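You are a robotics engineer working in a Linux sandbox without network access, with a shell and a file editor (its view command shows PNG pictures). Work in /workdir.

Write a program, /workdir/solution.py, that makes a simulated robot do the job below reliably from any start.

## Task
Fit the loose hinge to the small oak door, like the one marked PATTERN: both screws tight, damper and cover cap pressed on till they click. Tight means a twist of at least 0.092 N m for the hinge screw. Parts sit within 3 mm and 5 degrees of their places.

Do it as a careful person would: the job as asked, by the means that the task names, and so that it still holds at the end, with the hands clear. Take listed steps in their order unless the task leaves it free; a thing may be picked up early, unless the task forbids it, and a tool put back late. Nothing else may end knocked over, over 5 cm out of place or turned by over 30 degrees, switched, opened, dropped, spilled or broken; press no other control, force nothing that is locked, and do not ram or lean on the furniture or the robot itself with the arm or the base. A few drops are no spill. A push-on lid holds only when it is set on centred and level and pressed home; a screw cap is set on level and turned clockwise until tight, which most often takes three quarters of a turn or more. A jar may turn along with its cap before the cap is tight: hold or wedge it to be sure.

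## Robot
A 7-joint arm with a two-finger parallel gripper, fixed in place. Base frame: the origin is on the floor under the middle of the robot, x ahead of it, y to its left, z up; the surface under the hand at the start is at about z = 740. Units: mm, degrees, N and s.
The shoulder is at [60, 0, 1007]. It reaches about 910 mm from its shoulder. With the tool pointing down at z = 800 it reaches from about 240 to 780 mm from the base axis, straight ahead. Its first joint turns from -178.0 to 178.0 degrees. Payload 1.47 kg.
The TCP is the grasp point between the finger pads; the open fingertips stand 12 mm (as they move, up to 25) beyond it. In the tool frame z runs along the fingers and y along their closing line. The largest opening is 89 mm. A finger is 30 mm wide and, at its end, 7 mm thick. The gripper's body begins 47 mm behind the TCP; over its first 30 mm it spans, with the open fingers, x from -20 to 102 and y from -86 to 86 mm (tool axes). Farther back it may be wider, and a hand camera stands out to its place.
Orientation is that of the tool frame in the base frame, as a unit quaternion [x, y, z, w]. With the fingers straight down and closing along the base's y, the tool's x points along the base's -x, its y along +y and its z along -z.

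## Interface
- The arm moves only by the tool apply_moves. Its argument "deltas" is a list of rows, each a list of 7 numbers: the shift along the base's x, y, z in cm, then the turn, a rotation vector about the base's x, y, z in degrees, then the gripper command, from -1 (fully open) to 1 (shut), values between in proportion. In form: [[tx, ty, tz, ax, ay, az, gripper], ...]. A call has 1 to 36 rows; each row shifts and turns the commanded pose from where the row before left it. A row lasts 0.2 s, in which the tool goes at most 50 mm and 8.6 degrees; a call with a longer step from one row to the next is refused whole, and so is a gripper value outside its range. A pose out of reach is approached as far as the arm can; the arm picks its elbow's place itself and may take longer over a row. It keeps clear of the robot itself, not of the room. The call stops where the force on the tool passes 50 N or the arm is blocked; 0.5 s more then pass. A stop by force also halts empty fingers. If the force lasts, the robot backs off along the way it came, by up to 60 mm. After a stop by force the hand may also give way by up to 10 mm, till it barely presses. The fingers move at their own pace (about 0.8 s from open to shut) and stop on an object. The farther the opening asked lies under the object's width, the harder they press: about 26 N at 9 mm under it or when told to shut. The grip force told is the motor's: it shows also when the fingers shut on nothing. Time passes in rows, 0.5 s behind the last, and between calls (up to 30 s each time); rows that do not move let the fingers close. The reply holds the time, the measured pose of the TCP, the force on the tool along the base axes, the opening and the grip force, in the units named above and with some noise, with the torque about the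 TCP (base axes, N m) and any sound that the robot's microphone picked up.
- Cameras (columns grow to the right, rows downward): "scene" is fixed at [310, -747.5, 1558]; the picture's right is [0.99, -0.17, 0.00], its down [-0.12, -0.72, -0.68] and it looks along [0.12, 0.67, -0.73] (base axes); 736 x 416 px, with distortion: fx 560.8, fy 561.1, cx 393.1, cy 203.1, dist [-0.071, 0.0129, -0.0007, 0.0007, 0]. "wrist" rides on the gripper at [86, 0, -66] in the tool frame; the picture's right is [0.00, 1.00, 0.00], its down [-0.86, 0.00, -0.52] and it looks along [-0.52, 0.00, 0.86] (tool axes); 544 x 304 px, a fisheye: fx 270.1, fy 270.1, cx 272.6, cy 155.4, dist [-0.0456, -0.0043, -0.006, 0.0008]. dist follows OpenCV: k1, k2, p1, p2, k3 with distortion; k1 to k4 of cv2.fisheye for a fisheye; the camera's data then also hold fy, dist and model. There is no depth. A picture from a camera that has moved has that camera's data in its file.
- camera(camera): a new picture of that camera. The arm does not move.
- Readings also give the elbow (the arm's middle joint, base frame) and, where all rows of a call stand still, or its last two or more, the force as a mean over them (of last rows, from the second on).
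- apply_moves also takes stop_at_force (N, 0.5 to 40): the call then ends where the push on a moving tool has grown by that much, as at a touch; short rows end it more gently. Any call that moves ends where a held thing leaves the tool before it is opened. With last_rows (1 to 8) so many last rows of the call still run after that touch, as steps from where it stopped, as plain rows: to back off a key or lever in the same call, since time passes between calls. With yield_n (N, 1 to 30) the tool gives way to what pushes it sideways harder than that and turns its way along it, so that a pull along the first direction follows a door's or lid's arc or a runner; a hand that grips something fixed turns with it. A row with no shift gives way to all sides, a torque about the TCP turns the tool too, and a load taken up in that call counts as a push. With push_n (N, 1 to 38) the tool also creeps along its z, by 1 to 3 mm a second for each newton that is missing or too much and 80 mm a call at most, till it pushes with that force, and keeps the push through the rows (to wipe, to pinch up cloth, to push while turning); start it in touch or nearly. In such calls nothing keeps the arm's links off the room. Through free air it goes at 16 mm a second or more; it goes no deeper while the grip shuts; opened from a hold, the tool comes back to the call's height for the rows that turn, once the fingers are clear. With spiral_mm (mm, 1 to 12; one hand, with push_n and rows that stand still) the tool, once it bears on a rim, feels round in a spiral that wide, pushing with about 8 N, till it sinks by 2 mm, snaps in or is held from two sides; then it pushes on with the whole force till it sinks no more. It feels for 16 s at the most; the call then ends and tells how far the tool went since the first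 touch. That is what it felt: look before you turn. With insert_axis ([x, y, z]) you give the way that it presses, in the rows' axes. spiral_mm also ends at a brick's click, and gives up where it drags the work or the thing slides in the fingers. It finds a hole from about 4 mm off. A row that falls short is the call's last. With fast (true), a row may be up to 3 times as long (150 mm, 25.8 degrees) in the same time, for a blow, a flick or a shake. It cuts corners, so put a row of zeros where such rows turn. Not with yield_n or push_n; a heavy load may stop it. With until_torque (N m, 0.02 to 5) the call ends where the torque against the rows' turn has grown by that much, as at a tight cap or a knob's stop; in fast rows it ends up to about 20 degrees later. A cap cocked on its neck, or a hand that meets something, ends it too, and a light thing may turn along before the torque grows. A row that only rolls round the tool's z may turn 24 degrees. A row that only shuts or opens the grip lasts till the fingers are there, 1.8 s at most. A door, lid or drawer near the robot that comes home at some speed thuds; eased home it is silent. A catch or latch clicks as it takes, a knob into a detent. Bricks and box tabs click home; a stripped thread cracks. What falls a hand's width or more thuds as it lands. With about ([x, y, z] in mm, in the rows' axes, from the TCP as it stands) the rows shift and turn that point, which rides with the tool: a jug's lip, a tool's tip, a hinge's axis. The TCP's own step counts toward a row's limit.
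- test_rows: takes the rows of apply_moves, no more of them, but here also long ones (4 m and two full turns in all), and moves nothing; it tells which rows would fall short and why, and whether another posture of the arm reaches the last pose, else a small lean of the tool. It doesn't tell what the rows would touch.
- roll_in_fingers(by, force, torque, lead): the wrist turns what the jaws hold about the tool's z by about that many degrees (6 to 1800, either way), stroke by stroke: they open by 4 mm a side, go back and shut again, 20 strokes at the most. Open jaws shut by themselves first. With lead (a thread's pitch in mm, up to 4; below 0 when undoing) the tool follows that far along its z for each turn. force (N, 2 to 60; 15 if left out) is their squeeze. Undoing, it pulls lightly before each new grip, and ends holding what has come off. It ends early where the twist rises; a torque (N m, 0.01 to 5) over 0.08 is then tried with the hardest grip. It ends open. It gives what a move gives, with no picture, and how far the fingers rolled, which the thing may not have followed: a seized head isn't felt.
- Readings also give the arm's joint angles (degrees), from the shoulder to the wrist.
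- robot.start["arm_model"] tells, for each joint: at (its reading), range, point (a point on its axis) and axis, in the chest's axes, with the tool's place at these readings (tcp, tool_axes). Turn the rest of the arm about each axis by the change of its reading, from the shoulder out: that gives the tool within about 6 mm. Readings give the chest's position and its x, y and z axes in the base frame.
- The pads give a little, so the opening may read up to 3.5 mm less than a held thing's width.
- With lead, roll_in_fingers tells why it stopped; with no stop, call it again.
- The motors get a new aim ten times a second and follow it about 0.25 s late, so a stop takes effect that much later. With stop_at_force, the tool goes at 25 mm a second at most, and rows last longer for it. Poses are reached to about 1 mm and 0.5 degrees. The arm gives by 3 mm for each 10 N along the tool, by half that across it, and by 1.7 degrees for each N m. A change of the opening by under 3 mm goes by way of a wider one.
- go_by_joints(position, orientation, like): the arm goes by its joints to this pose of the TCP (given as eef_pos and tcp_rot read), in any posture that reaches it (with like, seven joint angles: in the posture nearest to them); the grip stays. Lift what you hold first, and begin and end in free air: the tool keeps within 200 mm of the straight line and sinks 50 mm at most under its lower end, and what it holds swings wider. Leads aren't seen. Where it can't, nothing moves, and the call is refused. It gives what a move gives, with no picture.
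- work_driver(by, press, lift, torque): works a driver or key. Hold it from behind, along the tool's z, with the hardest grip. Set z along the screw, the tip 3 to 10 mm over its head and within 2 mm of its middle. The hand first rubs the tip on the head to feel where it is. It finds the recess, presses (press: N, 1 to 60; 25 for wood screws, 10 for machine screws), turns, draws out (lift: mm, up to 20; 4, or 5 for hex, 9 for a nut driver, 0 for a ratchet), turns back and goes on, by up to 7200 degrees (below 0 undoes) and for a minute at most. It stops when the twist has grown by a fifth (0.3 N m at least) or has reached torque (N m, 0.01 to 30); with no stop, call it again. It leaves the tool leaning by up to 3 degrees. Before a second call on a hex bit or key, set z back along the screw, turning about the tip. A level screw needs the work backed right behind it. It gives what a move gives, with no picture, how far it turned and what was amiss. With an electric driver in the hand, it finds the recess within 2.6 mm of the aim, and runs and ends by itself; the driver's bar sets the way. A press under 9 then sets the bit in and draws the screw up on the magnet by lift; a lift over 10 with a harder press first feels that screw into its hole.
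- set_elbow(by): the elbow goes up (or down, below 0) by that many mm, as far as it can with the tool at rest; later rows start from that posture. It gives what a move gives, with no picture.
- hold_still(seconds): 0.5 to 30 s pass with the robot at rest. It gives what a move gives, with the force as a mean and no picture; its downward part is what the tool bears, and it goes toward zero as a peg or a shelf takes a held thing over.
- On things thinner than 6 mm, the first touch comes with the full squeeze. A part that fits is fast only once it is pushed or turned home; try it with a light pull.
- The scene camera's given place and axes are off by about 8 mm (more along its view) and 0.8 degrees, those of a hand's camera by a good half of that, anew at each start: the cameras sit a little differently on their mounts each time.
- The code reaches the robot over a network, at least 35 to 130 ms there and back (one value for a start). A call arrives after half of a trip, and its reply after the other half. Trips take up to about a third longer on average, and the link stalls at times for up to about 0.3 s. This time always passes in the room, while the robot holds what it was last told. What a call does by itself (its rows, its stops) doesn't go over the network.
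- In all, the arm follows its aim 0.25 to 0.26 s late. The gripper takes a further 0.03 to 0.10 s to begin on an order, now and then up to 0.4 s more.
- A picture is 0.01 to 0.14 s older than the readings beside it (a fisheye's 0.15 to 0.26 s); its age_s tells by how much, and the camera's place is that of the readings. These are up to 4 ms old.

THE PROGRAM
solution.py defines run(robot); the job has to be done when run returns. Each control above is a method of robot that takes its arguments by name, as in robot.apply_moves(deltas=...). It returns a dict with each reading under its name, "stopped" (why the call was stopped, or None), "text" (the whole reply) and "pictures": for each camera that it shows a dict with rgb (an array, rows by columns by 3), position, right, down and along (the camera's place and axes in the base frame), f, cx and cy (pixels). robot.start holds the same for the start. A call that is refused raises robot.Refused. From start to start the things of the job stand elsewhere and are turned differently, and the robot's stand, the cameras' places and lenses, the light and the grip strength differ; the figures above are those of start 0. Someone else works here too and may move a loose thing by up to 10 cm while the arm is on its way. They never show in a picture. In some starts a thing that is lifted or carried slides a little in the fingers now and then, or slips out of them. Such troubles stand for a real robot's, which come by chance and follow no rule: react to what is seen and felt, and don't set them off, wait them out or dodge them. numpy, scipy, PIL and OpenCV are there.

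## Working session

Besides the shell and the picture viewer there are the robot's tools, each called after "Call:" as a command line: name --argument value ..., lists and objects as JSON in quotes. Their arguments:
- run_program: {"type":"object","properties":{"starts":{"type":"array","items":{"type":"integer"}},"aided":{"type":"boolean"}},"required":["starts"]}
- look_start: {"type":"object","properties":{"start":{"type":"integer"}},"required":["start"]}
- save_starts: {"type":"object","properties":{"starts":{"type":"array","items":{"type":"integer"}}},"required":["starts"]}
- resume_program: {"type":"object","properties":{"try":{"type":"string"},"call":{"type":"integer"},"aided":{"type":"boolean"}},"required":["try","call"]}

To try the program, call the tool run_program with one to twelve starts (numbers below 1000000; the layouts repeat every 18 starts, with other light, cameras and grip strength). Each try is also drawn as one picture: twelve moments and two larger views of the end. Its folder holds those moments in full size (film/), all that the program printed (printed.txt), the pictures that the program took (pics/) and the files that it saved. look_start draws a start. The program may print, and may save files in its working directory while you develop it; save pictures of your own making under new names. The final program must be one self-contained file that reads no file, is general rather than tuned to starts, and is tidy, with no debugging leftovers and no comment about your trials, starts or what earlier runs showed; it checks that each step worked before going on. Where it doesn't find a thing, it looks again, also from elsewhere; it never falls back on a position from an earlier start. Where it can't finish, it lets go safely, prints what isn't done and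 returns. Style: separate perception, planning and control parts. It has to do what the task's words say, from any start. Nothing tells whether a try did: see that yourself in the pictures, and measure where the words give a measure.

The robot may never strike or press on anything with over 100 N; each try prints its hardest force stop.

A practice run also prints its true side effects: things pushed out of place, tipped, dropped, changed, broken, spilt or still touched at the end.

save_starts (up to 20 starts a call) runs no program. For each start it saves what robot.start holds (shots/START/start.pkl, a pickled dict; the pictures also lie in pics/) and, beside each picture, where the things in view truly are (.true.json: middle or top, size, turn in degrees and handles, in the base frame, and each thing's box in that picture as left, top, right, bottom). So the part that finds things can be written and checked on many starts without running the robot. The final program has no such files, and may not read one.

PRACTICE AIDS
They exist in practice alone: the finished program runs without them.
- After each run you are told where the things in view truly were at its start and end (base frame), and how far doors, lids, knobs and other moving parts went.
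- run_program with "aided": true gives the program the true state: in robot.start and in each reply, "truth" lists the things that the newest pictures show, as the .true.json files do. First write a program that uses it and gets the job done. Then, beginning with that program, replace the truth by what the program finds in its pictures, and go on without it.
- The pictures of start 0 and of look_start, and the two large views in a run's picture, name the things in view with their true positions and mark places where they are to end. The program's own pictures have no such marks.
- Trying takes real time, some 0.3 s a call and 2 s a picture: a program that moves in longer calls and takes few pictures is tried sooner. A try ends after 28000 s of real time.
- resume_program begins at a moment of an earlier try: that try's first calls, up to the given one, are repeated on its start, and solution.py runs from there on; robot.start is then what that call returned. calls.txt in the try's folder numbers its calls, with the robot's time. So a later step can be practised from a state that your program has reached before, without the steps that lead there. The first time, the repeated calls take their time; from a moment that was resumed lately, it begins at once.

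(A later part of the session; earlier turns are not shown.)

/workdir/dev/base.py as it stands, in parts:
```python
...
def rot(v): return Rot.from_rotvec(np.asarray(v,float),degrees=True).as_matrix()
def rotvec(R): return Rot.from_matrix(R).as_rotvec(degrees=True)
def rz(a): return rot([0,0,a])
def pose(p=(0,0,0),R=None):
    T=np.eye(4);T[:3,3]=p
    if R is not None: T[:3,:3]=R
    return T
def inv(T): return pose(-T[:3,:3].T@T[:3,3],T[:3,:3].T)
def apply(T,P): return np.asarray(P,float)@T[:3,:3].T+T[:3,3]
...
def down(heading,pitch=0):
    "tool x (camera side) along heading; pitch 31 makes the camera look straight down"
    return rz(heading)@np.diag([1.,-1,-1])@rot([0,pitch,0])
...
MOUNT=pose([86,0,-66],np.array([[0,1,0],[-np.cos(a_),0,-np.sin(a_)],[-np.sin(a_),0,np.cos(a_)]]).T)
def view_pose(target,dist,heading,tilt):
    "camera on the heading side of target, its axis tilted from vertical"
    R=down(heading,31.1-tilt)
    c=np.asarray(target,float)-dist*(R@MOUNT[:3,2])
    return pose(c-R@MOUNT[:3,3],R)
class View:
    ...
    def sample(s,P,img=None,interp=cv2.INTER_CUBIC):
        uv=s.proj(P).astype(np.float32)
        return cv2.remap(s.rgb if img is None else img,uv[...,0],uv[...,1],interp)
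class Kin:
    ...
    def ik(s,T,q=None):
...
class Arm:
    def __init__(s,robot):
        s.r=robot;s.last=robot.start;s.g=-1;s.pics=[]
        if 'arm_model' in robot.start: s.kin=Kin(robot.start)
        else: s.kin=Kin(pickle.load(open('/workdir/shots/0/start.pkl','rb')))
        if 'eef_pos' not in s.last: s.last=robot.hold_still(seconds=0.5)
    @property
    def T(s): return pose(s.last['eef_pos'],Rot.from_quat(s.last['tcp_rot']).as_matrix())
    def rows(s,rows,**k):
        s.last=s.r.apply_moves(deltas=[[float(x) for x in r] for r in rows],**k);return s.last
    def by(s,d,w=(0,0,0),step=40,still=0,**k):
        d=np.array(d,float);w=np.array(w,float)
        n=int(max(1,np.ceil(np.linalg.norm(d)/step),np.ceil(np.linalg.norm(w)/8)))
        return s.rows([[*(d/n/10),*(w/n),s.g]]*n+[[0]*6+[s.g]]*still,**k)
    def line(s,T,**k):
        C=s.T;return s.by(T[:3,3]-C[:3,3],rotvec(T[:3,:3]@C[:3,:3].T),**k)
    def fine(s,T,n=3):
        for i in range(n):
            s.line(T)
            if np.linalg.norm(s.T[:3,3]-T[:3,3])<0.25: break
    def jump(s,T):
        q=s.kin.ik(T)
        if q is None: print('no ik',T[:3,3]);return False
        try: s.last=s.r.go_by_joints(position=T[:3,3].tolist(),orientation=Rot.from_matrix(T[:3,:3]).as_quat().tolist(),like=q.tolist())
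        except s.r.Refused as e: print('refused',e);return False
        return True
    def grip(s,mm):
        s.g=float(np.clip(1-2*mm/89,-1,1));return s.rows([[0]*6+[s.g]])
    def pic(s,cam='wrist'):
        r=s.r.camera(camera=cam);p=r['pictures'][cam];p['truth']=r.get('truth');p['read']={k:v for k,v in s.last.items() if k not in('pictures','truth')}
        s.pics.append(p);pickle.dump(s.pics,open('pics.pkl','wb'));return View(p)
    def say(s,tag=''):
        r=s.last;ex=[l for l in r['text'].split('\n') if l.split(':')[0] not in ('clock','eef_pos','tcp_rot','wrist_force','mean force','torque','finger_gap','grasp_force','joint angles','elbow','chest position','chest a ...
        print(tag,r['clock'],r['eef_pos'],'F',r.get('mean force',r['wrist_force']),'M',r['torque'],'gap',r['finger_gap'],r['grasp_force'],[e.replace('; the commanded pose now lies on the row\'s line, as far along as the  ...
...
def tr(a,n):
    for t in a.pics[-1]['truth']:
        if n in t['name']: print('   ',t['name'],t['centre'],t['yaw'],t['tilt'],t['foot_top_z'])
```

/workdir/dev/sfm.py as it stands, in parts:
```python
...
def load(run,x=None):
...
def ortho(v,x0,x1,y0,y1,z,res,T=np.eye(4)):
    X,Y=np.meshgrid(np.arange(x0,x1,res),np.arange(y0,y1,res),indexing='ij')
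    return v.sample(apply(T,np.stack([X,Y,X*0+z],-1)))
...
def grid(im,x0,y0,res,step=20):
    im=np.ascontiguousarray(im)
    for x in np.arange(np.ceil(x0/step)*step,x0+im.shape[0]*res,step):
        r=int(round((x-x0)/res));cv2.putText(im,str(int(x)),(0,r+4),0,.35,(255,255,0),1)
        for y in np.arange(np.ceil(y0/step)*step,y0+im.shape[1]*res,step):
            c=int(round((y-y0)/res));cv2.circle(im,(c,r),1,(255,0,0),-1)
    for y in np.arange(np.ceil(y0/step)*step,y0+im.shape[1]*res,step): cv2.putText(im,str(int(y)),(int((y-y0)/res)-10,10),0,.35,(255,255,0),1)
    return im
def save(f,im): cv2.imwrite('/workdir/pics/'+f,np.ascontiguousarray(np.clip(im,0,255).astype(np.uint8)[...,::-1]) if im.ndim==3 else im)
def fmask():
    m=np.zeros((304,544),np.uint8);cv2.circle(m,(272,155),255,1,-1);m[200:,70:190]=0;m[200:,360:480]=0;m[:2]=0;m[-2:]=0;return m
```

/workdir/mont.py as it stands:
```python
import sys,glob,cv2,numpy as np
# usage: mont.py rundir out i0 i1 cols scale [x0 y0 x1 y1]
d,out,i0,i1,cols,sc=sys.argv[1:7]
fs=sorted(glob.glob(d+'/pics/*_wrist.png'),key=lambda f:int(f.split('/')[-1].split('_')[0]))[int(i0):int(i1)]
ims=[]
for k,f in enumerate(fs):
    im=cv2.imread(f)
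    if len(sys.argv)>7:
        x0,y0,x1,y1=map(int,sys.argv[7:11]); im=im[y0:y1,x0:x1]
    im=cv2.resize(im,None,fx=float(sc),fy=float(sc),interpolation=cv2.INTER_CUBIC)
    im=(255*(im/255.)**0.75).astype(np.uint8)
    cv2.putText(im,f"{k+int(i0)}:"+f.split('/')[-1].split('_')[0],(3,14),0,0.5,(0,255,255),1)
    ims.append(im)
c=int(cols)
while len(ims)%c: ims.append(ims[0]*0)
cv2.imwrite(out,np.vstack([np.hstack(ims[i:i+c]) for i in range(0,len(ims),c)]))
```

Call:
resume_program --try "012_start16" --call 268 --aided true

```text
start 16: the program ran to its end; ended at 340 s after 64 calls; force stops 0; side effects: hinge driver is still touched; picture: runs/013_start16/film.png
truly, at the start (base frame, mm): loose cup hinge middle [404.0, 147.0, 751.0], turned -64.0 degrees; hinge screw middle [416.0, -209.0, 748.0], turned 72.0 degrees; hinge screw middle [746.0, -62.0, 748.0], turned -86.0 degrees; clip-on damper middle [517.0, 302.0, 750.0], turned 180.0 degrees; hinge cover cap middle [698.0, 357.0, 746.0], turned -85.0 degrees; orange cross screwdriver middle [589.0, -155.0, 833.0], turned 0.0 degrees; yellow plug middle [562.0, -241.0, 746.0], turned -176.0 degrees; red plug middle [563.0, -300.0, 746.0], turned -135.0 degrees; red link lead middle [505.0, -412.0, 743.0]
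truly, at the end (base frame, mm): loose cup hinge middle [518.0, -26.0, 776.0], turned -89.0 degrees; hinge screw middle [561.0, -1.0, 768.0], turned 52.0 degrees; hinge screw middle [704.0, -130.0, 743.0], turned -73.0 degrees; clip-on damper middle [517.0, 302.0, 750.0], turned 180.0 degrees; hinge cover cap middle [698.0, 357.0, 746.0], turned -85.0 degrees; orange cross screwdriver middle [563.0, -3.0, 861.0], turned -44.0 degrees; yellow plug middle [562.0, -241.0, 746.0], turned -176.0 degrees; red plug middle [563.0, -300.0, 746.0], turned -135.0 degrees; red link lead middle [505.0, -412.0, 743.0]
 hd -17.1 [573.22  -3.58 770.48] [1.4, -2.6, 21.9] 0.43 28.9 None [] [(76.0, 0, 760.0), (-20.0, 4, 773.0)]
t hd -22.3 [571.95  -3.8  769.07] [1.5, -3.6, 22.2] 0.26 28.9 None [] [(76.0, 0, 760.0), (-20.0, 4, 773.0)]
t hd -27.5 [571.64  -5.   767.86] [1.3, -3.4, 21.4] 0.2 28.3 None [] [(76.0, 0, 760.0), (-19.0, 4, 773.0)]
t hd -32.5 [570.79  -5.69 766.76] [0.7, -3.9, 21.5] 0.12 28.0 None [] [(76.0, 0, 760.0), (-19.0, 4, 773.0)]
t hd -38.1 [570.26  -6.89 765.35] [0.3, -5.3, 22.1] 0.03 27.1 None [] [(76.0, 0, 760.0), (-19.0, 4, 773.0)]
t hd -42.3 [570.52  -7.39 764.76] [0.3, -5.8, 22.4] 0.36 26.7 None [] [(76.0, 0, 760.0), (-20.0, 5, 773.0)]
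t hd -46.7 [570.6   -8.6  763.79] [-0.4, -6.6, 22.5] 0.65 27.5 None [] [(76.0, 0, 760.0), (-20.0, 5, 773.0)]
t hd -52.1 [570.26  -7.75 762.68] [-0.9, -5.8, 22.1] 0.53 28.0 None [] [(75.0, 0, 760.0), (-21.0, 5, 773.0)]
t hd -56.6 [569.67  -7.34 762.47] [-0.4, -6.6, 22.5] 0.75 28.2 None [] [(73.0, 0, 760.0), (-23.0, 5, 773.0)]
t hd -61.3 [569.24  -6.99 762.25] [-1.2, -6.1, 23.4] 0.94 29.1 None [] [(70.0, 0, 760.0), (-26.0, 5, 773.0)]
t hd -66.2 [568.42  -6.34 762.33] [-2.6, -5.5, 24.6] 0.88 29.4 None [] [(67.0, 0, 760.0), (-29.0, 5, 773.0)]
t hd -71.2 [568.08  -4.29 762.34] [-2.5, -4.2, 22.9] 0.87 29.5 None [] [(65.0, 0, 760.0), (-31.0, 4, 773.0)]
t hd -75.7 [568.49  -4.38 762.24] [-1.9, -3.5, 24.8] 1.01 30.0 None [] [(63.0, 0, 760.0), (-32.0, 4, 773.0)]
t hd -80.9 [568.72  -3.48 762.13] [-2.1, -3.4, 25.1] 1.01 30.0 None [] [(61.0, 0, 760.0), (-35.0, 4, 773.0)]
t hd -86.0 [569.33  -2.9  762.22] [-1.9, -2.4, 25.0] 1.01 30.0 None [] [(60.0, 0, 760.0), (-36.0, 4, 773.0)]
t hd -90.8 [569.65  -1.89 762.32] [-1.7, -2.5, 23.0] 0.97 30.0 None [] [(59.0, 0, 760.0), (-37.0, 4, 773.0)]
t hd -96.3 [569.67  -1.85 762.44] [0.4, -0.7, 21.3] 0.78 29.6 None [] [(59.0, 0, 760.0), (-37.0, 3, 773.0)]
t hd -101.4 [569.14  -2.03 762.43] [0.1, -1.6, 20.8] 0.7 28.7 None [] [(59.0, 0, 760.0), (-37.0, 3, 773.0)]
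t hd -105.5 [569.18  -1.21 762.42] [-0.9, -1.5, 24.4] 1.1 28.7 None [] [(59.0, 0, 760.0), (-37.0, 3, 773.0)]
t hd -110.4 [569.47  -0.94 762.42] [-2.5, -1.4, 25.3] 1.2 28.7 None [] [(56.0, 0, 760.0), (-41.0, 3, 773.0)]
t hd -115.4 [569.53  -0.84 762.53] [-0.2, -1.6, 22.5] 1.31 29.1 None [] [(53.0, 0, 760.0), (-43.0, 3, 773.0)]
t hd -120.5 [569.79  -0.39 762.53] [-2.9, -1.4, 26.6] 1.11 29.1 None [] [(52.0, 0, 760.0), (-44.0, 2, 773.0)]
t hd -125.5 [568.81  -0.77 762.52] [-2.8, -0.9, 24.6] 1.02 29.7 None [] [(52.0, 0, 760.0), (-44.0, 2, 773.0)]
```

```bash
cd /workdir; head -16 runs/013_start16/printed.txt
```

```text
touch hd 22.3 [560.08  -0.76 774.6 ] [-0.1, 0.5, -1.1] 0.05 26.9 stopped in row 8: the force on the tool changed by as much as was asked; the commanded pose now lies on the row's line, as far along as the tool got [] [(92.0, 0, 760.0), (0.0, 0, 775.0)]
push hd 22.4 [561.18  -0.86 773.9 ] [-1.8, -0.3, 7.5] -0.02 26.9 None [] [(93.0, 0, 760.0), (0.0, 0, 774.0)]
t hd 17.7 [562.03  -0.54 773.9 ] [-1.0, -1.6, 6.4] 0.2 26.9 None [] [(91.0, 0, 760.0), (-5.0, 1, 774.0)]
t hd 13.1 [562.46  -0.85 773.8 ] [-2.5, -0.6, 7.7] 0.32 26.9 None [] [(87.0, 0, 760.0), (-9.0, 1, 774.0)]
t hd 8.1 [565.75  -0.37 773.81] [-1.3, -1.2, 15.8] 0.47 26.9 None [] [(82.0, 0, 760.0), (-13.0, 2, 773.0)]
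t hd 3.3 [568.43  -0.69 773.52] [-1.2, -0.3, 17.7] 0.46 27.4 None [] [(79.0, 0, 760.0), (-17.0, 3, 773.0)]
t hd -1.4 [570.02  -0.77 773.14] [-0.2, 0.6, 20.1] 0.58 27.7 None [] [(-20.0, 3, 773.0)]
t hd -6.8 [572.51  -1.34 772.17] [2.7, -1.6, 19.0] 0.54 28.4 None [] [(76.0, 0, 760.0), (-20.0, 4, 773.0)]
t hd -11.6 [572.35  -2.35 771.36] [1.6, -2.2, 21.1] 0.46 28.9 None [] [(76.0, 0, 760.0), (-20.0, 4, 773.0)]
t hd -17.1 [573.22  -3.58 770.48] [1.4, -2.6, 21.9] 0.43 28.9 None [] [(76.0, 0, 760.0), (-20.0, 4, 773.0)]
t hd -22.3 [571.95  -3.8  769.07] [1.5, -3.6, 22.2] 0.26 28.9 None [] [(76.0, 0, 760.0), (-20.0, 4, 773.0)]
t hd -27.5 [571.64  -5.   767.86] [1.3, -3.4, 21.4] 0.2 28.3 None [] [(76.0, 0, 760.0), (-19.0, 4, 773.0)]
t hd -32.5 [570.79  -5.69 766.76] [0.7, -3.9, 21.5] 0.12 28.0 None [] [(76.0, 0, 760.0), (-19.0, 4, 773.0)]
t hd -38.1 [570.26  -6.89 765.35] [0.3, -5.3, 22.1] 0.03 27.1 None [] [(76.0, 0, 760.0), (-19.0, 4, 773.0)]
t hd -42.3 [570.52  -7.39 764.76] [0.3, -5.8, 22.4] 0.36 26.7 None [] [(76.0, 0, 760.0), (-20.0, 5, 773.0)]
t hd -46.7 [570.6   -8.6  763.79] [-0.4, -6.6, 22.5] 0.65 27.5 None [] [(76.0, 0, 760.0), (-20.0, 5, 773.0)]
```

```bash
cd /workdir; cat > solution.py <<'E'
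import sys; sys.path.insert(0,'/workdir/dev')
from base import *
def run(robot):
    a=Arm(robot);a.g=.68
    a.by([0,0,40]);a.grip(89);a.by([0,0,50])
    for name,c,h,hd,x in (('damper',(517,309,740),21,-90,-31),('cap',(698,357,740),13,5,-70)):
        c=np.array(c,float)
        def s(t): a.say(t);a.pic();tr(a,name)
        for hh,t in [(0,5),(0,-25 if name=='damper' else 55),(90,55),(180,55),(135,30)]:
            T=view_pose(c+[0,0,10],150 if t<40 else 165,hd+hh,t)
            if t<0: continue
            if a.jump(pose([0,0,80])@T): a.line(T);a.pic();a.by([0,0,80])
        a.jump(pose(c+[0,0,150],down(hd)));a.grip(40)
        a.fine(pose(c+[0,0,55],down(hd)));a.fine(pose(c+[0,0,25+3],down(hd)));s('at')
        a.grip(0);s('shut');G=inv(a.T)@pose(c,rz(hd))
        a.by([0,0,100]);s('up')
        P=pose([554.4+x,-25.3+x*np.radians(1),783],rz(1))
        a.line(pose([0,0,60])@P@inv(G));a.fine(pose([0,0,14])@P@inv(G));s('over')
        a.by([0,0,-20],step=1,stop_at_force=4);s('touch')
        for f in (8,15,25):
            a.rows([[0]*6+[1]]*5,push_n=f);s('push')
        a.grip(36);s('open');a.by([0,0,30]);a.grip(8)
        a.by([0,0,-30],step=1,stop_at_force=35);s('press');a.by([0,0,80]);print(a.last.keys())
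E
```

```text
(no output)
```

Call:
resume_program --try "011_start16" --call 254 --aided true

```text
start 16: the program ran to its end; ended at 404 s after 92 calls; force stops 0; side effects: none; picture: runs/014_start16/film.png
truly, at the start (base frame, mm): loose cup hinge middle [404.0, 147.0, 751.0], turned -64.0 degrees; hinge screw middle [416.0, -209.0, 748.0], turned 72.0 degrees; hinge screw middle [746.0, -62.0, 748.0], turned -86.0 degrees; clip-on damper middle [517.0, 302.0, 750.0], turned 180.0 degrees; hinge cover cap middle [698.0, 357.0, 746.0], turned -85.0 degrees; orange cross screwdriver middle [589.0, -155.0, 833.0], turned 0.0 degrees; yellow plug middle [562.0, -241.0, 746.0], turned -176.0 degrees; red plug middle [563.0, -300.0, 746.0], turned -135.0 degrees; red link lead middle [505.0, -412.0, 743.0]
truly, at the end (base frame, mm): loose cup hinge middle [518.0, -26.0, 776.0], turned -89.0 degrees; hinge screw middle [560.0, -1.0, 768.0], turned 93.0 degrees; hinge screw middle [704.0, -130.0, 743.0], turned -73.0 degrees; clip-on damper middle [576.0, 346.0, 762.0], turned 96.0 degrees; hinge cover cap middle [702.0, 358.0, 746.0], turned -85.0 degrees; orange cross screwdriver middle [589.0, -155.0, 833.0], turned 0.0 degrees; yellow plug middle [562.0, -241.0, 746.0], turned -176.0 degrees; red plug middle [563.0, -300.0, 746.0], turned -135.0 degrees
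 angles', 'elbow', "joints allow a turn about the tool's z of", 'chest position', 'chest axes', 'truth', 'pictures'])
no ik [727.68 359.6  899.14]
no ik [695.4  386.68 899.14]
no ik [705.44 350.75 892.26]
no ik [698. 357. 890.]
at 375.3 [677.3, 355.7, 867.1] F [1.2, 0.0, -0.1] M [0.01, -0.01, -0.01] gap 39.6 0.1 ['out of reach, approached as far as the arm can: row 1 (row 1: joint 7 at its end (1 is at the shoulder); short by 6.0 mm and 8.0 degrees)']
    hinge cover cap [702.0, 358.0, 746.0] -85.0 0 [740.0, 753.0]
shut 376.6 [677.3, 355.7, 867.2] F [-0.11, 0.17, -0.05] M [0.01, -0.02, 0.03] gap 0.0 22.9 []
    hinge cover cap [702.0, 358.0, 746.0] -85.0 0 [740.0, 753.0]
up 377.7 [677.2, 355.5, 875.5] F [-0.1, -0.1, 0.4] M [-0.02, 0.03, -0.03] gap 0.0 22.5 ['out of reach, approached as far as the arm can: row 1 (row 1: joint 7 at its end (1 is at the shoulder); short by 25.0 mm and 0.0 degrees)']
    hinge cover cap [702.0, 358.0, 746.0] -85.0 0 [740.0, 753.0]
over 383.2 [533.1, 103.6, 933.0] F [-0.2, 0.1, 0.2] M [0.02, 0.0, 0.01] gap 0.0 22.5 ['out of reach, approached as far as the arm can: row 1 (row 1: joint 7 at its end (1 is at the shoulder); short by 35.0 mm and 0.0 degrees)']
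    hinge cover cap [702.0, 358.0, 746.0] -85.0 0 [740.0, 753.0]
touch 388.0 [532.5, 103.2, 911.9] F [0.3, -0.6, -0.6] M [-0.01, -0.01, 0.04] gap 0.0 22.1 []
    hinge cover cap [702.0, 358.0, 746.0] -85.0 0 [740.0, 753.0]
push 389.7 [538.1, 105.9, 896.8] F [0.02, 0.07, -0.08] M [-0.01, -0.02, 0.0] gap 0.0 22.1 []
    hinge cover cap [702.0, 358.0, 746.0] -85.0 0 [740.0, 753.0]
push 391.4 [547.4, 111.9, 868.3] F [0.33, -0.17, 0.05] M [0.04, -0.02, 0.01] gap 0.0 21.8 []
    hinge cover cap [702.0, 358.0, 746.0] -85.0 0 [740.0, 753.0]
push 393.1 [556.6, 116.7, 840.2] F [0.46, 0.15, -0.08] M [0.02, -0.01, 0.0] gap 0.0 22.4 []
    hinge cover cap [702.0, 358.0, 746.0] -85.0 0 [740.0, 753.0]
open 394.4 [556.5, 116.6, 840.5] F [-0.08, 0.25, 0.08] M [0.02, 0.0, 0.0] gap 36.1 0.0 []
    hinge cover cap [702.0, 358.0, 746.0] -85.0 0 [740.0, 753.0]
press 403.3 [557.2, 116.1, 839.5] F [-0.5, -1.4, -0.4] M [0.02, -0.04, 0.02] gap 8.1 0.0 []
    hinge cover cap [702.0, 358.0, 746.0] -85.0 0 [740.0, 753.0]
dict_keys(['stopped', 'text', 'clock', 'eef_pos', 'tcp_rot', 'wrist_force', 'torque', 'finger_gap', 'grasp_force', 'joint angles', 'elbow', 'out of reach, approached as far as the arm can', "joints allow a turn about the tool's z of", 'chest position', 'chest axes', 'truth', 'pictures'])
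```

```bash
cd /workdir; head -14 runs/014_start16/printed.txt; python3 mont.py runs/014_start16 pics/a.png 0 28 10 1.35 215 100 335 270
```

```text
at 328.3 [516.4, 308.9, 767.9] F [-0.4, -0.2, 0.0] M [0.01, -0.03, 0.03] gap 40.4 0.2 []
    clip-on damper [517.0, 302.0, 750.0] 180.0 0 [740.0, 761.0]
shut 329.6 [516.4, 308.9, 767.9] F [0.13, -0.17, 0.04] M [0.01, 0.03, 0.05] gap 24.3 27.3 []
    clip-on damper [516.0, 301.0, 751.0] 180.0 0 [740.0, 761.0]
up 331.0 [517.3, 309.8, 867.9] F [0.5, 0.7, 0.4] M [0.02, -0.01, -0.04] gap 24.3 28.1 []
    clip-on damper [517.0, 302.0, 851.0] 180.0 0 [840.0, 861.0]
over 337.0 [525.4, -26.3, 825.9] F [-0.3, 0.1, -0.1] M [0.0, 0.0, 0.01] gap 24.3 27.4 []
    clip-on damper [533.0, -26.0, 809.0] -89.0 1 [798.0, 819.0]
touch 340.2 [526.6, -26.5, 816.8] F [0.8, 2.2, 0.6] M [0.02, 0.01, 0.02] gap 24.3 28.0 ['stopped in row 12: force']
    clip-on damper [534.0, -26.0, 799.0] -89.0 1 [789.0, 810.0]
push 341.9 [527.1, -26.6, 816.5] F [-2.49, 2.25, 7.34] M [0.06, 0.03, 0.03] gap 24.3 28.1 []
    clip-on damper [535.0, -26.0, 799.0] -89.0 0 [789.0, 810.0]
push 343.6 [528.1, -26.5, 816.4] F [-3.82, 2.38, 13.91] M [0.06, 0.06, 0.04] gap 24.3 28.1 []
    clip-on damper [536.0, -26.0, 799.0] -89.0 0 [788.0, 810.0]
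```

View /workdir/pics/a.png

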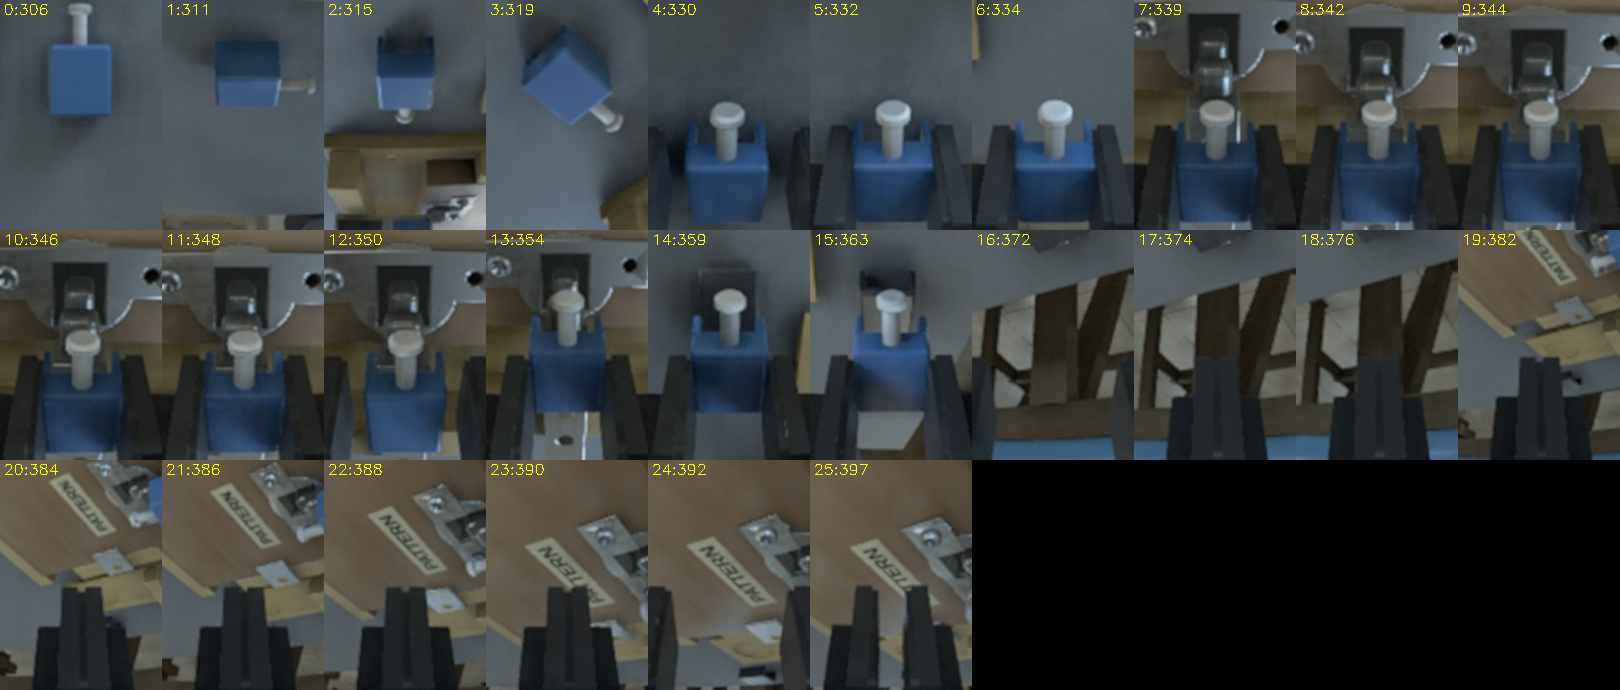

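```bash
cd /workdir; cat > solution.py <<'E'
import sys; sys.path.insert(0,'/workdir/dev')
from base import *
def run(robot):
    a=Arm(robot);a.jump(pose([523,-25,860],down(0)));c=np.array([523,-25,860.]);L=[]
    def m(d,tag,**k):
        nonlocal c
        a.by(d,**k);c=c+d;L.append((tag,a.last['clock'],c,a.T[:3,3]-c,a.last['joint angles'],rotvec(a.T[:3,:3]@down(0).T)))
    for i in range(8): m([0,0,0],'zero')
    for i in range(20): m([.3,0,0],'x.3')
    for i in range(20): m([0,.3,0],'y.3')
    for i in range(15): m([0,0,-1],'z-1')
    for i in range(15): m([0,0,-1],'z-1 still',still=4)
    for i in range(12): m([0,0,10*(-1)**i],'z10',step=1)
    for i in range(12): m([0,0,10*(-1)**i],'z10 saf',step=2,stop_at_force=5)
    for i in range(12): m([0,0,10*(-1)**i],'z10 still',still=6)
    for i in range(12): m([0.02*(-1)**i,0,0],'tiny')
    for i in range(12): m([0.1*(-1)**i,0,0],'.1',stop_at_force=5)
    pickle.dump(L,open('L.pkl','wb'))
E
cat > pl.py <<'E'
import pickle,numpy as np,cv2,sys
L=pickle.load(open(sys.argv[1]+'/L.pkl','rb'));im=np.full((700,1500,3),255,np.uint8);s=1480/len(L)
for k in range(4):
    y0=100+165*k
    for v in (-1,0,1): cv2.line(im,(0,y0-40*v),(1500,y0-40*v),(200,200,200),1)
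    e=np.array([l[3][k] if k<3 else l[5][1]*5 for l in L]);print(e.mean().round(2),e.std().round(2));e=e-e.mean()
    P=np.c_[10+np.arange(len(L))*s,y0-40*e].astype(np.int32);cv2.polylines(im,[P],False,(200,0,0),1)
    for p in P: cv2.circle(im,tuple(map(int,p)),2,(0,0,200),-1)
for i,l in enumerate(L):
    if i==0 or l[0]!=L[i-1][0]: cv2.line(im,(int(5+i*s),0),(int(5+i*s),700),(0,0,0),1);cv2.putText(im,l[0],(int(8+i*s),12),0,.45,(0,0,0))
cv2.imwrite('pics/a.png',im)
E
```

```text
(no output)
```

Call:
run_program --starts '[16]' --aided true

```text
start 16: the program ran to its end; ended at 174 s after 139 calls; force stops 0; side effects: none; picture: runs/015_start16/film.png
truly, at the start (base frame, mm): loose cup hinge middle [404.0, 147.0, 751.0], turned -64.0 degrees; hinge screw middle [416.0, -209.0, 748.0], turned 72.0 degrees; hinge screw middle [746.0, -62.0, 748.0], turned -86.0 degrees; clip-on damper middle [517.0, 302.0, 750.0], turned 180.0 degrees; hinge cover cap middle [698.0, 357.0, 746.0], turned -85.0 degrees; orange cross screwdriver middle [589.0, -155.0, 833.0], turned 0.0 degrees; yellow plug middle [562.0, -241.0, 746.0], turned -176.0 degrees; red plug middle [563.0, -300.0, 746.0], turned -135.0 degrees; red link lead middle [505.0, -412.0, 743.0]
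truly, at the end (base frame, mm): loose cup hinge middle [404.0, 147.0, 751.0], turned -64.0 degrees; hinge screw middle [416.0, -209.0, 748.0], turned 72.0 degrees; hinge screw middle [746.0, -62.0, 748.0], turned -86.0 degrees; clip-on damper middle [517.0, 302.0, 750.0], turned 180.0 degrees; hinge cover cap middle [698.0, 357.0, 746.0], turned -85.0 degrees; orange cross screwdriver middle [589.0, -155.0, 833.0], turned 0.0 degrees; yellow plug middle [562.0, -241.0, 746.0], turned -176.0 degrees; red plug middle [563.0, -300.0, 746.0], turned -135.0 degrees; red link lead middle [505.0, -412.0, 743.0]
```

```bash
cd /workdir; python3 pl.py runs/015_start16; python3 -c "
import pickle
for l in pickle.load(open('runs/015_start16/L.pkl','rb'))[26:44]: print(l[0],l[3].round(1),l[4])"
```

```text
0.11 0.58
0.06 0.54
0.02 0.6
0.04 0.14
x.3 [-0.4  0.5 -0.1] [-7.8, 8.1, 4.9, 126.0, -1.0, 45.9, -2.5]
x.3 [-0.7  0.5 -0.1] [-7.8, 8.1, 4.9, 126.0, -1.0, 45.9, -2.5]
y.3 [-0.7  0.2 -0.1] [-7.8, 8.1, 4.9, 126.0, -1.0, 45.9, -2.5]
y.3 [-0.2  0.9  0. ] [-7.8, 8.2, 5.0, 125.9, -1.0, 45.9, -2.3]
y.3 [-0.2  0.4  0. ] [-7.8, 8.2, 5.0, 125.9, -1.0, 45.9, -2.3]
y.3 [-0.2  0.1  0. ] [-7.8, 8.2, 5.0, 125.9, -1.0, 45.9, -2.3]
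y.3 [-0.2 -0.2  0. ] [-7.8, 8.2, 5.0, 125.9, -1.0, 45.9, -2.3]
y.3 [-0.2 -0.5  0. ] [-7.8, 8.2, 5.0, 125.9, -1.0, 45.9, -2.3]
y.3 [-1.2 -0.2  0.1] [-7.7, 8.0, 5.0, 126.1, -1.0, 45.9, -2.3]
y.3 [-1.2 -0.6  0. ] [-7.8, 8.1, 5.0, 126.1, -1.0, 45.9, -2.3]
y.3 [-0.3 -0.8  0. ] [-7.7, 8.2, 5.0, 125.9, -1.0, 46.0, -2.3]
y.3 [-0.3 -1.3  0. ] [-7.7, 8.2, 5.0, 125.9, -1.0, 45.9, -2.3]
y.3 [-0.7  0.2 -0.9] [-7.6, 8.2, 5.1, 126.1, -1.0, 45.8, -2.1]
y.3 [-0.3  0.7  0. ] [-7.6, 8.2, 5.1, 126.0, -1.0, 45.9, -2.0]
y.3 [-0.2  0.2  0.1] [-7.6, 8.2, 5.1, 126.0, -1.0, 45.9, -2.0]
y.3 [0.2 1.  0.1] [-7.5, 8.3, 5.2, 125.9, -1.0, 46.0, -1.8]
y.3 [ 0.1  0.7 -1.2] [-7.5, 8.4, 5.1, 125.9, -1.0, 45.8, -1.8]
y.3 [ 0.1  0.4 -1.1] [-7.5, 8.4, 5.1, 125.9, -1.0, 45.8, -1.8]
```

View /workdir/pics/a.png

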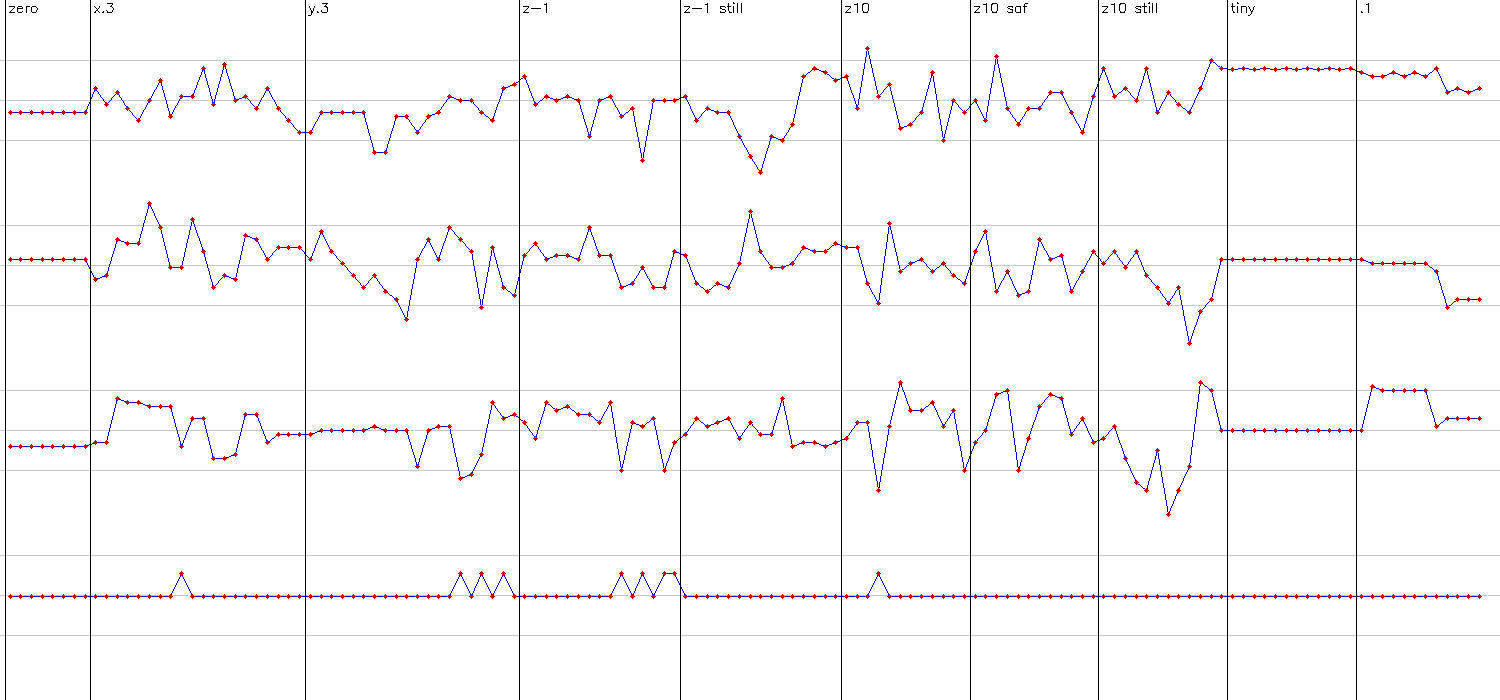

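```bash
cd /workdir; python3 - <<'E'
s=open('dev/base.py').read()
s=s.replace("""        s.last=s.r.apply_moves(deltas=[[float(x) for x in r] for r in rows],**k);return s.last""","""        s.last=s.r.apply_moves(deltas=[[float(x) for x in r] for r in rows],**k)
        p0=s.cmd[:3,3].copy()
        for r in rows: s.cmd=pose(s.cmd[:3,3]+10*np.array(r[:3]),rot(r[3:6])@s.cmd[:3,:3])
        d=s.cmd[:3,3]-p0
        if 'spiral_mm' in k or 'about' in k: s.cmd=s.T
        elif 'push_n' in k: z=s.cmd[:3,2];s.cmd[:3,3]+=z*(z@(s.T[:3,3]-s.cmd[:3,3]-0.3*np.array(s.last['wrist_force'])))
        elif s.last['stopped']:
            if np.linalg.norm(d)>3: s.cmd[:3,3]=p0+d*(d@(s.T[:3,3]-p0))/(d@d)
            else: s.cmd=s.T
        return s.last""")
s=s.replace("C=s.T;return s.by","C=s.cmd;return s.by").replace("""        for i in range(n):
            s.line(T)
            if np.linalg.norm(s.T[:3,3]-T[:3,3])<0.25: break""","""        s.line(T)
        for i in range(12):
            e=T[:3,3]-s.T[:3,3]
            if np.abs(e).max()<0.45: break
            s.rows([[*(e/10),0,0,0,s.g],[*(-e/10),0,0,0,s.g]])
        print('fine',i,e)""")
s=s.replace("s.last=robot.hold_still(seconds=0.5)\n","s.last=robot.hold_still(seconds=0.5)\n        s.cmd=s.T\n").replace("        return True\n","        s.cmd=T.copy();return True\n")
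open('dev/base.py','w').write(s)
E
cat > solution.py <<'E'
import sys; sys.path.insert(0,'/workdir/dev')
from base import *
def run(robot):
    a=Arm(robot);a.g=.68
    a.by([0,0,40]);a.grip(89);a.by([0,0,50])
    for name,c,p,hd,x in (('damper',(517,309.3,740),0,-90,-31),('cap',(698,357,740),-20,5,-70)):
        c=np.array(c,float)
        def s(t): a.say(t);a.pic();tr(a,name)
        T=pose(c+[0,0,2+15*abs(np.sin(np.radians(p)))],down(hd,-p))@pose([0,0,-25])
        if a.kin.ik(T) is None: T=pose(c+[0,0,2+15*abs(np.sin(np.radians(p)))],down(hd,p))@pose([0,0,-25]);print('other')
        assert a.jump(pose([0,0,90])@T);a.grip(40)
        a.line(pose([0,0,25])@T);a.pic();a.fine(T)
        a.grip(0);s('shut');G=inv(a.T)@pose(c,rz(hd));G[1,3]=0
        a.by([0,0,100])
        P=pose([554.4+x,-25.3+x*np.radians(1),783],rz(1))
        assert a.jump(pose([0,0,70])@P@inv(G));a.fine(pose([0,0,12])@P@inv(G))
        a.by([0,0,-20],step=1,stop_at_force=4);s('touch')
        for f in (8,15,25):
            a.rows([[0]*6+[1]]*5,push_n=f,insert_axis=[0,0,-1]);s('push')
        a.grip(36);s('open');a.by([0,0,40]);a.grip(8);a.line(pose([0,0,60])@P@pose(R=down(0)))
        a.by([0,0,-35],step=1,stop_at_force=35);s('press');a.by([0,0,80])
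E
```

```text
(no output)
```

Call:
resume_program --try "011_start16" --call 254 --aided true

```text
start 16: the program ran to its end; ended at 395 s after 87 calls; force stops 0; side effects: none; picture: runs/016_start16/film.png
truly, at the start (base frame, mm): loose cup hinge middle [404.0, 147.0, 751.0], turned -64.0 degrees; hinge screw middle [416.0, -209.0, 748.0], turned 72.0 degrees; hinge screw middle [746.0, -62.0, 748.0], turned -86.0 degrees; clip-on damper middle [517.0, 302.0, 750.0], turned 180.0 degrees; hinge cover cap middle [698.0, 357.0, 746.0], turned -85.0 degrees; orange cross screwdriver middle [589.0, -155.0, 833.0], turned 0.0 degrees; yellow plug middle [562.0, -241.0, 746.0], turned -176.0 degrees; red plug middle [563.0, -300.0, 746.0], turned -135.0 degrees; red link lead middle [505.0, -412.0, 743.0]
truly, at the end (base frame, mm): loose cup hinge middle [518.0, -26.0, 776.0], turned -89.0 degrees; hinge screw middle [561.0, -1.0, 768.0], turned 93.0 degrees; hinge screw middle [704.0, -130.0, 743.0], turned -73.0 degrees; clip-on damper middle [531.0, -26.0, 795.0], turned -89.0 degrees; hinge cover cap middle [484.0, -27.0, 790.0], turned -89.0 degrees; orange cross screwdriver middle [589.0, -155.0, 833.0], turned 0.0 degrees; yellow plug middle [562.0, -241.0, 746.0], turned -176.0 degrees; red plug middle [563.0, -300.0, 746.0], turned -135.0 degrees; red link lead middle [505.0, -412.0, 743.0]
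fine 9 [-0.3  0.4  0.4]
shut 314.0 [517.3, 309.0, 766.6] F [0.16, 0.04, -0.03] M [0.0, 0.0, 0.0] gap 24.1 27.4 []
    clip-on damper [517.0, 302.0, 751.0] -180.0 0 [740.0, 761.0]
fine 11 [-0.    0.08 -0.2 ]
touch 334.0 [524.1, -25.9, 810.8] F [1.4, -0.2, 1.1] M [0.12, -0.09, -0.02] gap 24.1 28.0 ['heard: snap', 'stopped in row 14: force']
    clip-on damper [531.0, -26.0, 795.0] -89.0 0 [784.0, 805.0]
push 335.7 [524.0, -25.9, 810.7] F [-1.55, -1.21, 7.21] M [0.04, 0.07, 0.0] gap 24.1 27.8 []
    clip-on damper [531.0, -26.0, 795.0] -89.0 0 [784.0, 805.0]
push 337.4 [524.0, -25.9, 810.7] F [-5.35, -1.18, 14.61] M [0.1, 0.18, 0.0] gap 24.1 28.4 []
    clip-on damper [531.0, -26.0, 795.0] -89.0 0 [784.0, 805.0]
push 339.1 [524.1, -25.9, 810.7] F [-9.88, -0.99, 23.56] M [0.05, 0.25, 0.04] gap 24.1 27.9 []
    clip-on damper [531.0, -26.0, 795.0] -89.0 0 [784.0, 805.0]
open 340.6 [524.8, -26.0, 810.6] F [0.23, -0.33, 0.03] M [0.01, 0.0, 0.0] gap 35.9 0.1 []
    clip-on damper [531.0, -26.0, 795.0] -89.0 0 [784.0, 805.0]
press 348.9 [522.7, -26.2, 830.3] F [-1.7, -1.0, 3.3] M [-0.02, 0.09, 0.0] gap 8.4 0.0 ['stopped in row 24: force']
    clip-on damper [531.0, -26.0, 795.0] -89.0 0 [784.0, 805.0]
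fine 8 [-0.12  0.25 -0.38]
shut 364.7 [689.6, 356.0, 771.0] F [0.03, -0.02, -0.13] M [0.0, 0.03, 0.0] gap 23.7 27.5 []
    hinge cover cap [698.0, 357.0, 747.0] -85.0 0 [740.0, 753.0]
fine 4 [ 0.05 -0.07  0.2 ]
touch 376.6 [476.3, -26.9, 816.2] F [0.1, 0.0, 1.4] M [0.02, 0.01, -0.04] gap 23.7 28.6 ['stopped in row 13: force']
    hinge cover cap [485.0, -27.0, 792.0] -89.0 0 [785.0, 798.0]
push 378.3 [476.5, -27.1, 815.8] F [-2.78, 0.1, 7.46] M [0.01, -0.03, 0.03] gap 23.7 27.7 []
    hinge cover cap [485.0, -27.0, 791.0] -89.0 0 [785.0, 798.0]
push 380.0 [475.6, -27.1, 814.9] F [-6.29, 1.31, 13.9] M [0.01, 0.15, 0.0] gap 23.7 27.8 ['heard: snap']
    hinge cover cap [484.0, -27.0, 790.0] -89.0 0 [784.0, 797.0]
push 381.7 [475.6, -27.1, 814.8] F [-11.03, 3.31, 24.27] M [0.04, 0.21, -0.04] gap 23.7 28.5 []
    hinge cover cap [484.0, -27.0, 790.0] -89.0 0 [784.0, 797.0]
open 383.4 [475.5, -27.2, 814.8] F [-0.05, 0.0, 0.43] M [-0.02, 0.02, 0.04] gap 36.2 0.2 []
    hinge cover cap [484.0, -27.0, 790.0] -89.0 0 [784.0, 797.0]
press 394.1 [480.2, -26.9, 821.8] F [-1.4, -0.6, 2.4] M [0.02, 0.06, -0.01] gap 8.3 0.0 ['stopped in row 34: force']
    hinge cover cap [484.0, -27.0, 790.0] -89.0 0 [784.0, 797.0]
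```

```bash
cd /workdir; head -14 runs/016_start16/printed.txt
```

```text
fine 9 [-0.3  0.4  0.4]
shut 314.0 [517.3, 309.0, 766.6] F [0.16, 0.04, -0.03] M [0.0, 0.0, 0.0] gap 24.1 27.4 []
    clip-on damper [517.0, 302.0, 751.0] -180.0 0 [740.0, 761.0]
fine 11 [-0.    0.08 -0.2 ]
touch 334.0 [524.1, -25.9, 810.8] F [1.4, -0.2, 1.1] M [0.12, -0.09, -0.02] gap 24.1 28.0 ['heard: snap', 'stopped in row 14: force']
    clip-on damper [531.0, -26.0, 795.0] -89.0 0 [784.0, 805.0]
push 335.7 [524.0, -25.9, 810.7] F [-1.55, -1.21, 7.21] M [0.04, 0.07, 0.0] gap 24.1 27.8 []
    clip-on damper [531.0, -26.0, 795.0] -89.0 0 [784.0, 805.0]
push 337.4 [524.0, -25.9, 810.7] F [-5.35, -1.18, 14.61] M [0.1, 0.18, 0.0] gap 24.1 28.4 []
    clip-on damper [531.0, -26.0, 795.0] -89.0 0 [784.0, 805.0]
push 339.1 [524.1, -25.9, 810.7] F [-9.88, -0.99, 23.56] M [0.05, 0.25, 0.04] gap 24.1 27.9 []
    clip-on damper [531.0, -26.0, 795.0] -89.0 0 [784.0, 805.0]
open 340.6 [524.8, -26.0, 810.6] F [0.23, -0.33, 0.03] M [0.01, 0.0, 0.0] gap 35.9 0.1 []
    clip-on damper [531.0, -26.0, 795.0] -89.0 0 [784.0, 805.0]
```

```bash
cd /workdir; cat > dev/coarse.py <<'E'
from base import *
BOX=[(-86,141,-75,255,12),(-86,-64,-75,255,38),(125,141,-75,255,28),(10,90,-75,-59,30),(10,90,239,255,30),(-85,57,-155,-105,14),(15,57,-155,-105,60),(5,146,290,351,6),(35,51,290,351,22),(-22.5,125,-58,238,30)]
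def coarse(v,z):
    res=6.;g=np.arange(-1100,1100,res);X,Y=np.meshgrid(g,g,indexing='ij');P=np.stack([X,Y,X*0+z+22],-1)
    L=np.log(cv2.GaussianBlur(v.rgb.astype(np.float32),(0,0),1.2)+8)
    ch=np.dstack([L[...,1]-L[...,2],1.5*(L[...,0]-L[...,1]),np.ones(L.shape[:2],np.float32)])
    Q=apply(inv(v.T),P);o=v.sample(P,ch,1)*(Q[...,2]>0.7*np.linalg.norm(Q,axis=-1))[...,None]
    b=cv2.GaussianBlur(o,(0,0),12);f=np.clip(o[...,:2]-o[...,2:]*b[...,:2]/(b[...,2:]+1e-3),-.25,.25).astype(np.float32)
    t=np.arange(-56,57)*res;U,V=np.meshgrid(t+30,t+95,indexing='ij');tp=np.zeros(U.shape+(2,),np.float32)
    for k,(x0,x1,y0,y1,h) in enumerate(BOX): tp[(U>x0)&(U<x1)&(V>y0)&(V<y1)]=(.55,.35) if k<9 else (.35,.5)
    tp=cv2.GaussianBlur(tp,(0,0),.8);tp-=cv2.GaussianBlur(tp,(0,0),5)
    out=[]
    for a in range(0,360,4):
        r=cv2.warpAffine(tp,cv2.getRotationMatrix2D((56,56),a,1),(113,113))
        s=cv2.matchTemplate(f,r,cv2.TM_CCORR);i,j=np.unravel_index(s.argmax(),s.shape)
        out.append((s[i,j],a,pose([g[i+56],g[j+56],z],rz(a))@pose([-30,-95,0])))
    out.sort(key=lambda o:-o[0]);return out
if __name__=='__main__':
    import json
    for i in range(18):
        d=pickle.load(open(f'shots/{i}/start.pkl','rb'));o=coarse(View(d['pictures']['scene']),740)
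        s2=[x[0] for x in o if abs((x[1]-o[0][1]+180)%360-180)>25][0]
        a=round(o[0][1]/45)*45;T=pose(apply(o[0][2],[30,95,0]),rz(a))@pose([-30,-95,0])
        th={(t['name'].split()[-1],tuple(t['centre'])):t for c in('scene','wrist') for t in json.load(open(f'shots/{i}/pics/000_{c}.true.json'))['things'] if 'hinge' in t['name'] or 'damper' in t['name']}
        print(i,'%.1f %.1f'%(o[0][0],s2),o[0][1],T[:2,3].round(),'base',inv(T)[:2,3].round(),*[f"{n}{apply(inv(T),c)[:2].round().astype(int)}r{np.hypot(c[0]-60,c[1]):.0f}" for (n,c),t in th.items()])
E
time python3 dev/coarse.py
```

```text
0 78.6 71.2 0 [ 598. -337.] base [-598.  337.] hinge[180 383]r719 screw[-156   88]r456 screw[-146   10]r510 damper[-220  133]r378 cap[-168  196]r396
1 87.6 77.4 44 [692. 234.] base [-654.  324.] hinge[ 54 323]r667 screw[-119   -9]r572 screw[-155 -161]r636 damper[-169   70]r491 cap[-92 303]r521
2 103.8 93.7 0 [592.  11.] base [-592.  -11.] hinge[ 98 356]r729 screw[-150  123]r405 screw[124 -78]r659 damper[-112  355]r557 cap[-36 380]r632
3 63.2 56.0 88 [687. 400.] base [-400.  687.] hinge[-133  252]r460 screw[-139   45]r638 screw[-206  -36]r691 damper[217 421]r650 cap[-134  121]r572
4 90.1 80.0 0 [ 616. -379.] base [-616.  379.] hinge[-47 251]r525 screw[-136   12]r558 screw[-161 -210]r709 damper[-145  -54]r597 cap[-143   73]r514
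5 99.0 88.8 44 [632. 294.] base [-654.  239.] hinge[-38 316]r586 screw[-135 -222]r634 screw[-102 -193]r642 damper[-152   -9]r504 cap[-164  125]r454
6 82.5 71.3 0 [556. 251.] base [-556. -251.] hinge[-192   83]r452 screw[-150 -115]r372 screw[  54 -213]r551 damper[-81 392]r765 cap[-245  190]r507
7 109.2 96.8 0 [ 562. -121.] base [-562.  121.] hinge[199 309]r726 screw[-131  -78]r421 damper[-113   56]r394 cap[-38 280]r490
8 91.8 81.1 88 [363. 604.] base [-604.  363.] hinge[ 42 315]r646 screw[-167   82]r490 screw[-178 -218]r673 damper[-120  153]r507 cap[-108  253]r499
9 64.4 57.4 0 [ 610. -265.] base [-610.  265.] hinge[-141  141]r427 screw[-118 -189]r627 screw[-170   69]r428 damper[-154  313]r399 cap[-58 354]r500
10 66.4 62.1 0 [ 568. -193.] base [-568.  193.] hinge[-216  142]r296 screw[-173   38]r369 screw[  69 -124]r658 damper[-151  356]r392 cap[-82 377]r464
11 84.3 74.3 0 [ 616. -277.] base [-616.  277.] hinge[ 25 330]r583 screw[ -55 -189]r684 screw[-165 -188]r608 damper[-222   77]r389 cap[-215  169]r358
12 88.2 81.2 0 [ 562. -139.] base [-562.  139.] hinge[ 61 361]r605 screw[-165  -50]r386 screw[  60 -167]r640 damper[-130  147]r372 cap[194 299]r714
13 89.1 78.1 0 [ 592. -331.] base [-592.  331.] hinge[ 39 348]r571 screw[-138 -145]r618 damper[-63 320]r469 cap[-175  182]r387
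14 100.2 90.5 316 [ 246. -618.] base [-611.  263.] hinge[108 316]r677 screw[-126    3]r536 screw[-203 -119]r561 damper[-123  158]r469 cap[-217  153]r383
15 74.8 68.7 44 [ 686. -294.] base [-277.  693.] hinge[312 288]r656 screw[-151  -34]r690 screw[-170  142]r512 damper[ -7 339]r386 cap[194 231]r600
16 81.7 76.7 0 [568. -25.] base [-568.   25.] hinge[-164  172]r374 screw[-152 -184]r413 screw[178 -37]r689 damper[-51 327]r548 cap[130 382]r731
17 97.1 85.4 0 [ 538. -175.] base [-538.  175.] hinge[256 306]r746 screw[-103 -203]r532 screw[ -76 -205]r553 damper[-73 276]r417 cap[-29 382]r494
real	0m12.425s
user	0m12.298s
sys	0m0.215s
```

```bash
cd /workdir; for r in 004 014 016; do cp runs/003_start16/mount.npy runs/${r}_start16/; done; cat > t.py <<'E'
import sys;sys.path.insert(0,'dev')
from sfm import *
V=load('runs/004_start16');ims=[]
for v in (V[0],V[3]):
    Tt=v.T0@inv(MOUNT);F=Tt@pose([15,0,0],np.array([[0,0,1],[0,1,0],[-1,0,0.]]).T)
    ims.append(grid(np.clip(ortho(v,-45,35,-95,95,0,.25,F)*2.2,0,255).astype(np.uint8),-45,-95,.25,10))
top=np.hstack(ims)
ims=[]
for i,R in((0,[[0,0,1],[1,0,0],[0,1,0]]),(12,[[0,0,1],[0,1,0],[-1,0,0]])):
    d=pickle.load(open(f'shots/{i}/start.pkl','rb'));v=View(d['pictures']['scene']);F=pose(d['eef_pos'],down(180))@pose(R=np.array(R,float).T)
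    ims.append(grid(np.clip(ortho(v,-260,40,-130,130,0,.8,F)*1.3,0,255).astype(np.uint8),-260,-130,.8,40))
V=load('runs/003_start16');Bn=pose([553,-25,740]);m=fmask()
X,Y=np.meshgrid(np.arange(-450,550,2),np.arange(-700,550,2),indexing='ij');P=apply(Bn,np.stack([X,Y,X*0],-1))
st=np.array([np.where(v.sample(P,m,0)[...,None]>0,v.sample(P),np.nan) for v in V[:14]])
o=grid(np.nan_to_num(np.nanmedian(st,0)*1.3).clip(0,255).astype(np.uint8),-450,-700,2,100)
bot=np.zeros((500,top.shape[1],3),np.uint8);h=np.hstack(ims);bot[:h.shape[0],:h.shape[1]]=h;bot[:,700:700+o.shape[1]]=o
save('a.png',np.vstack([top,bot]))
E
python3 t.py 2>/dev/null
```

```text
(no output)
```

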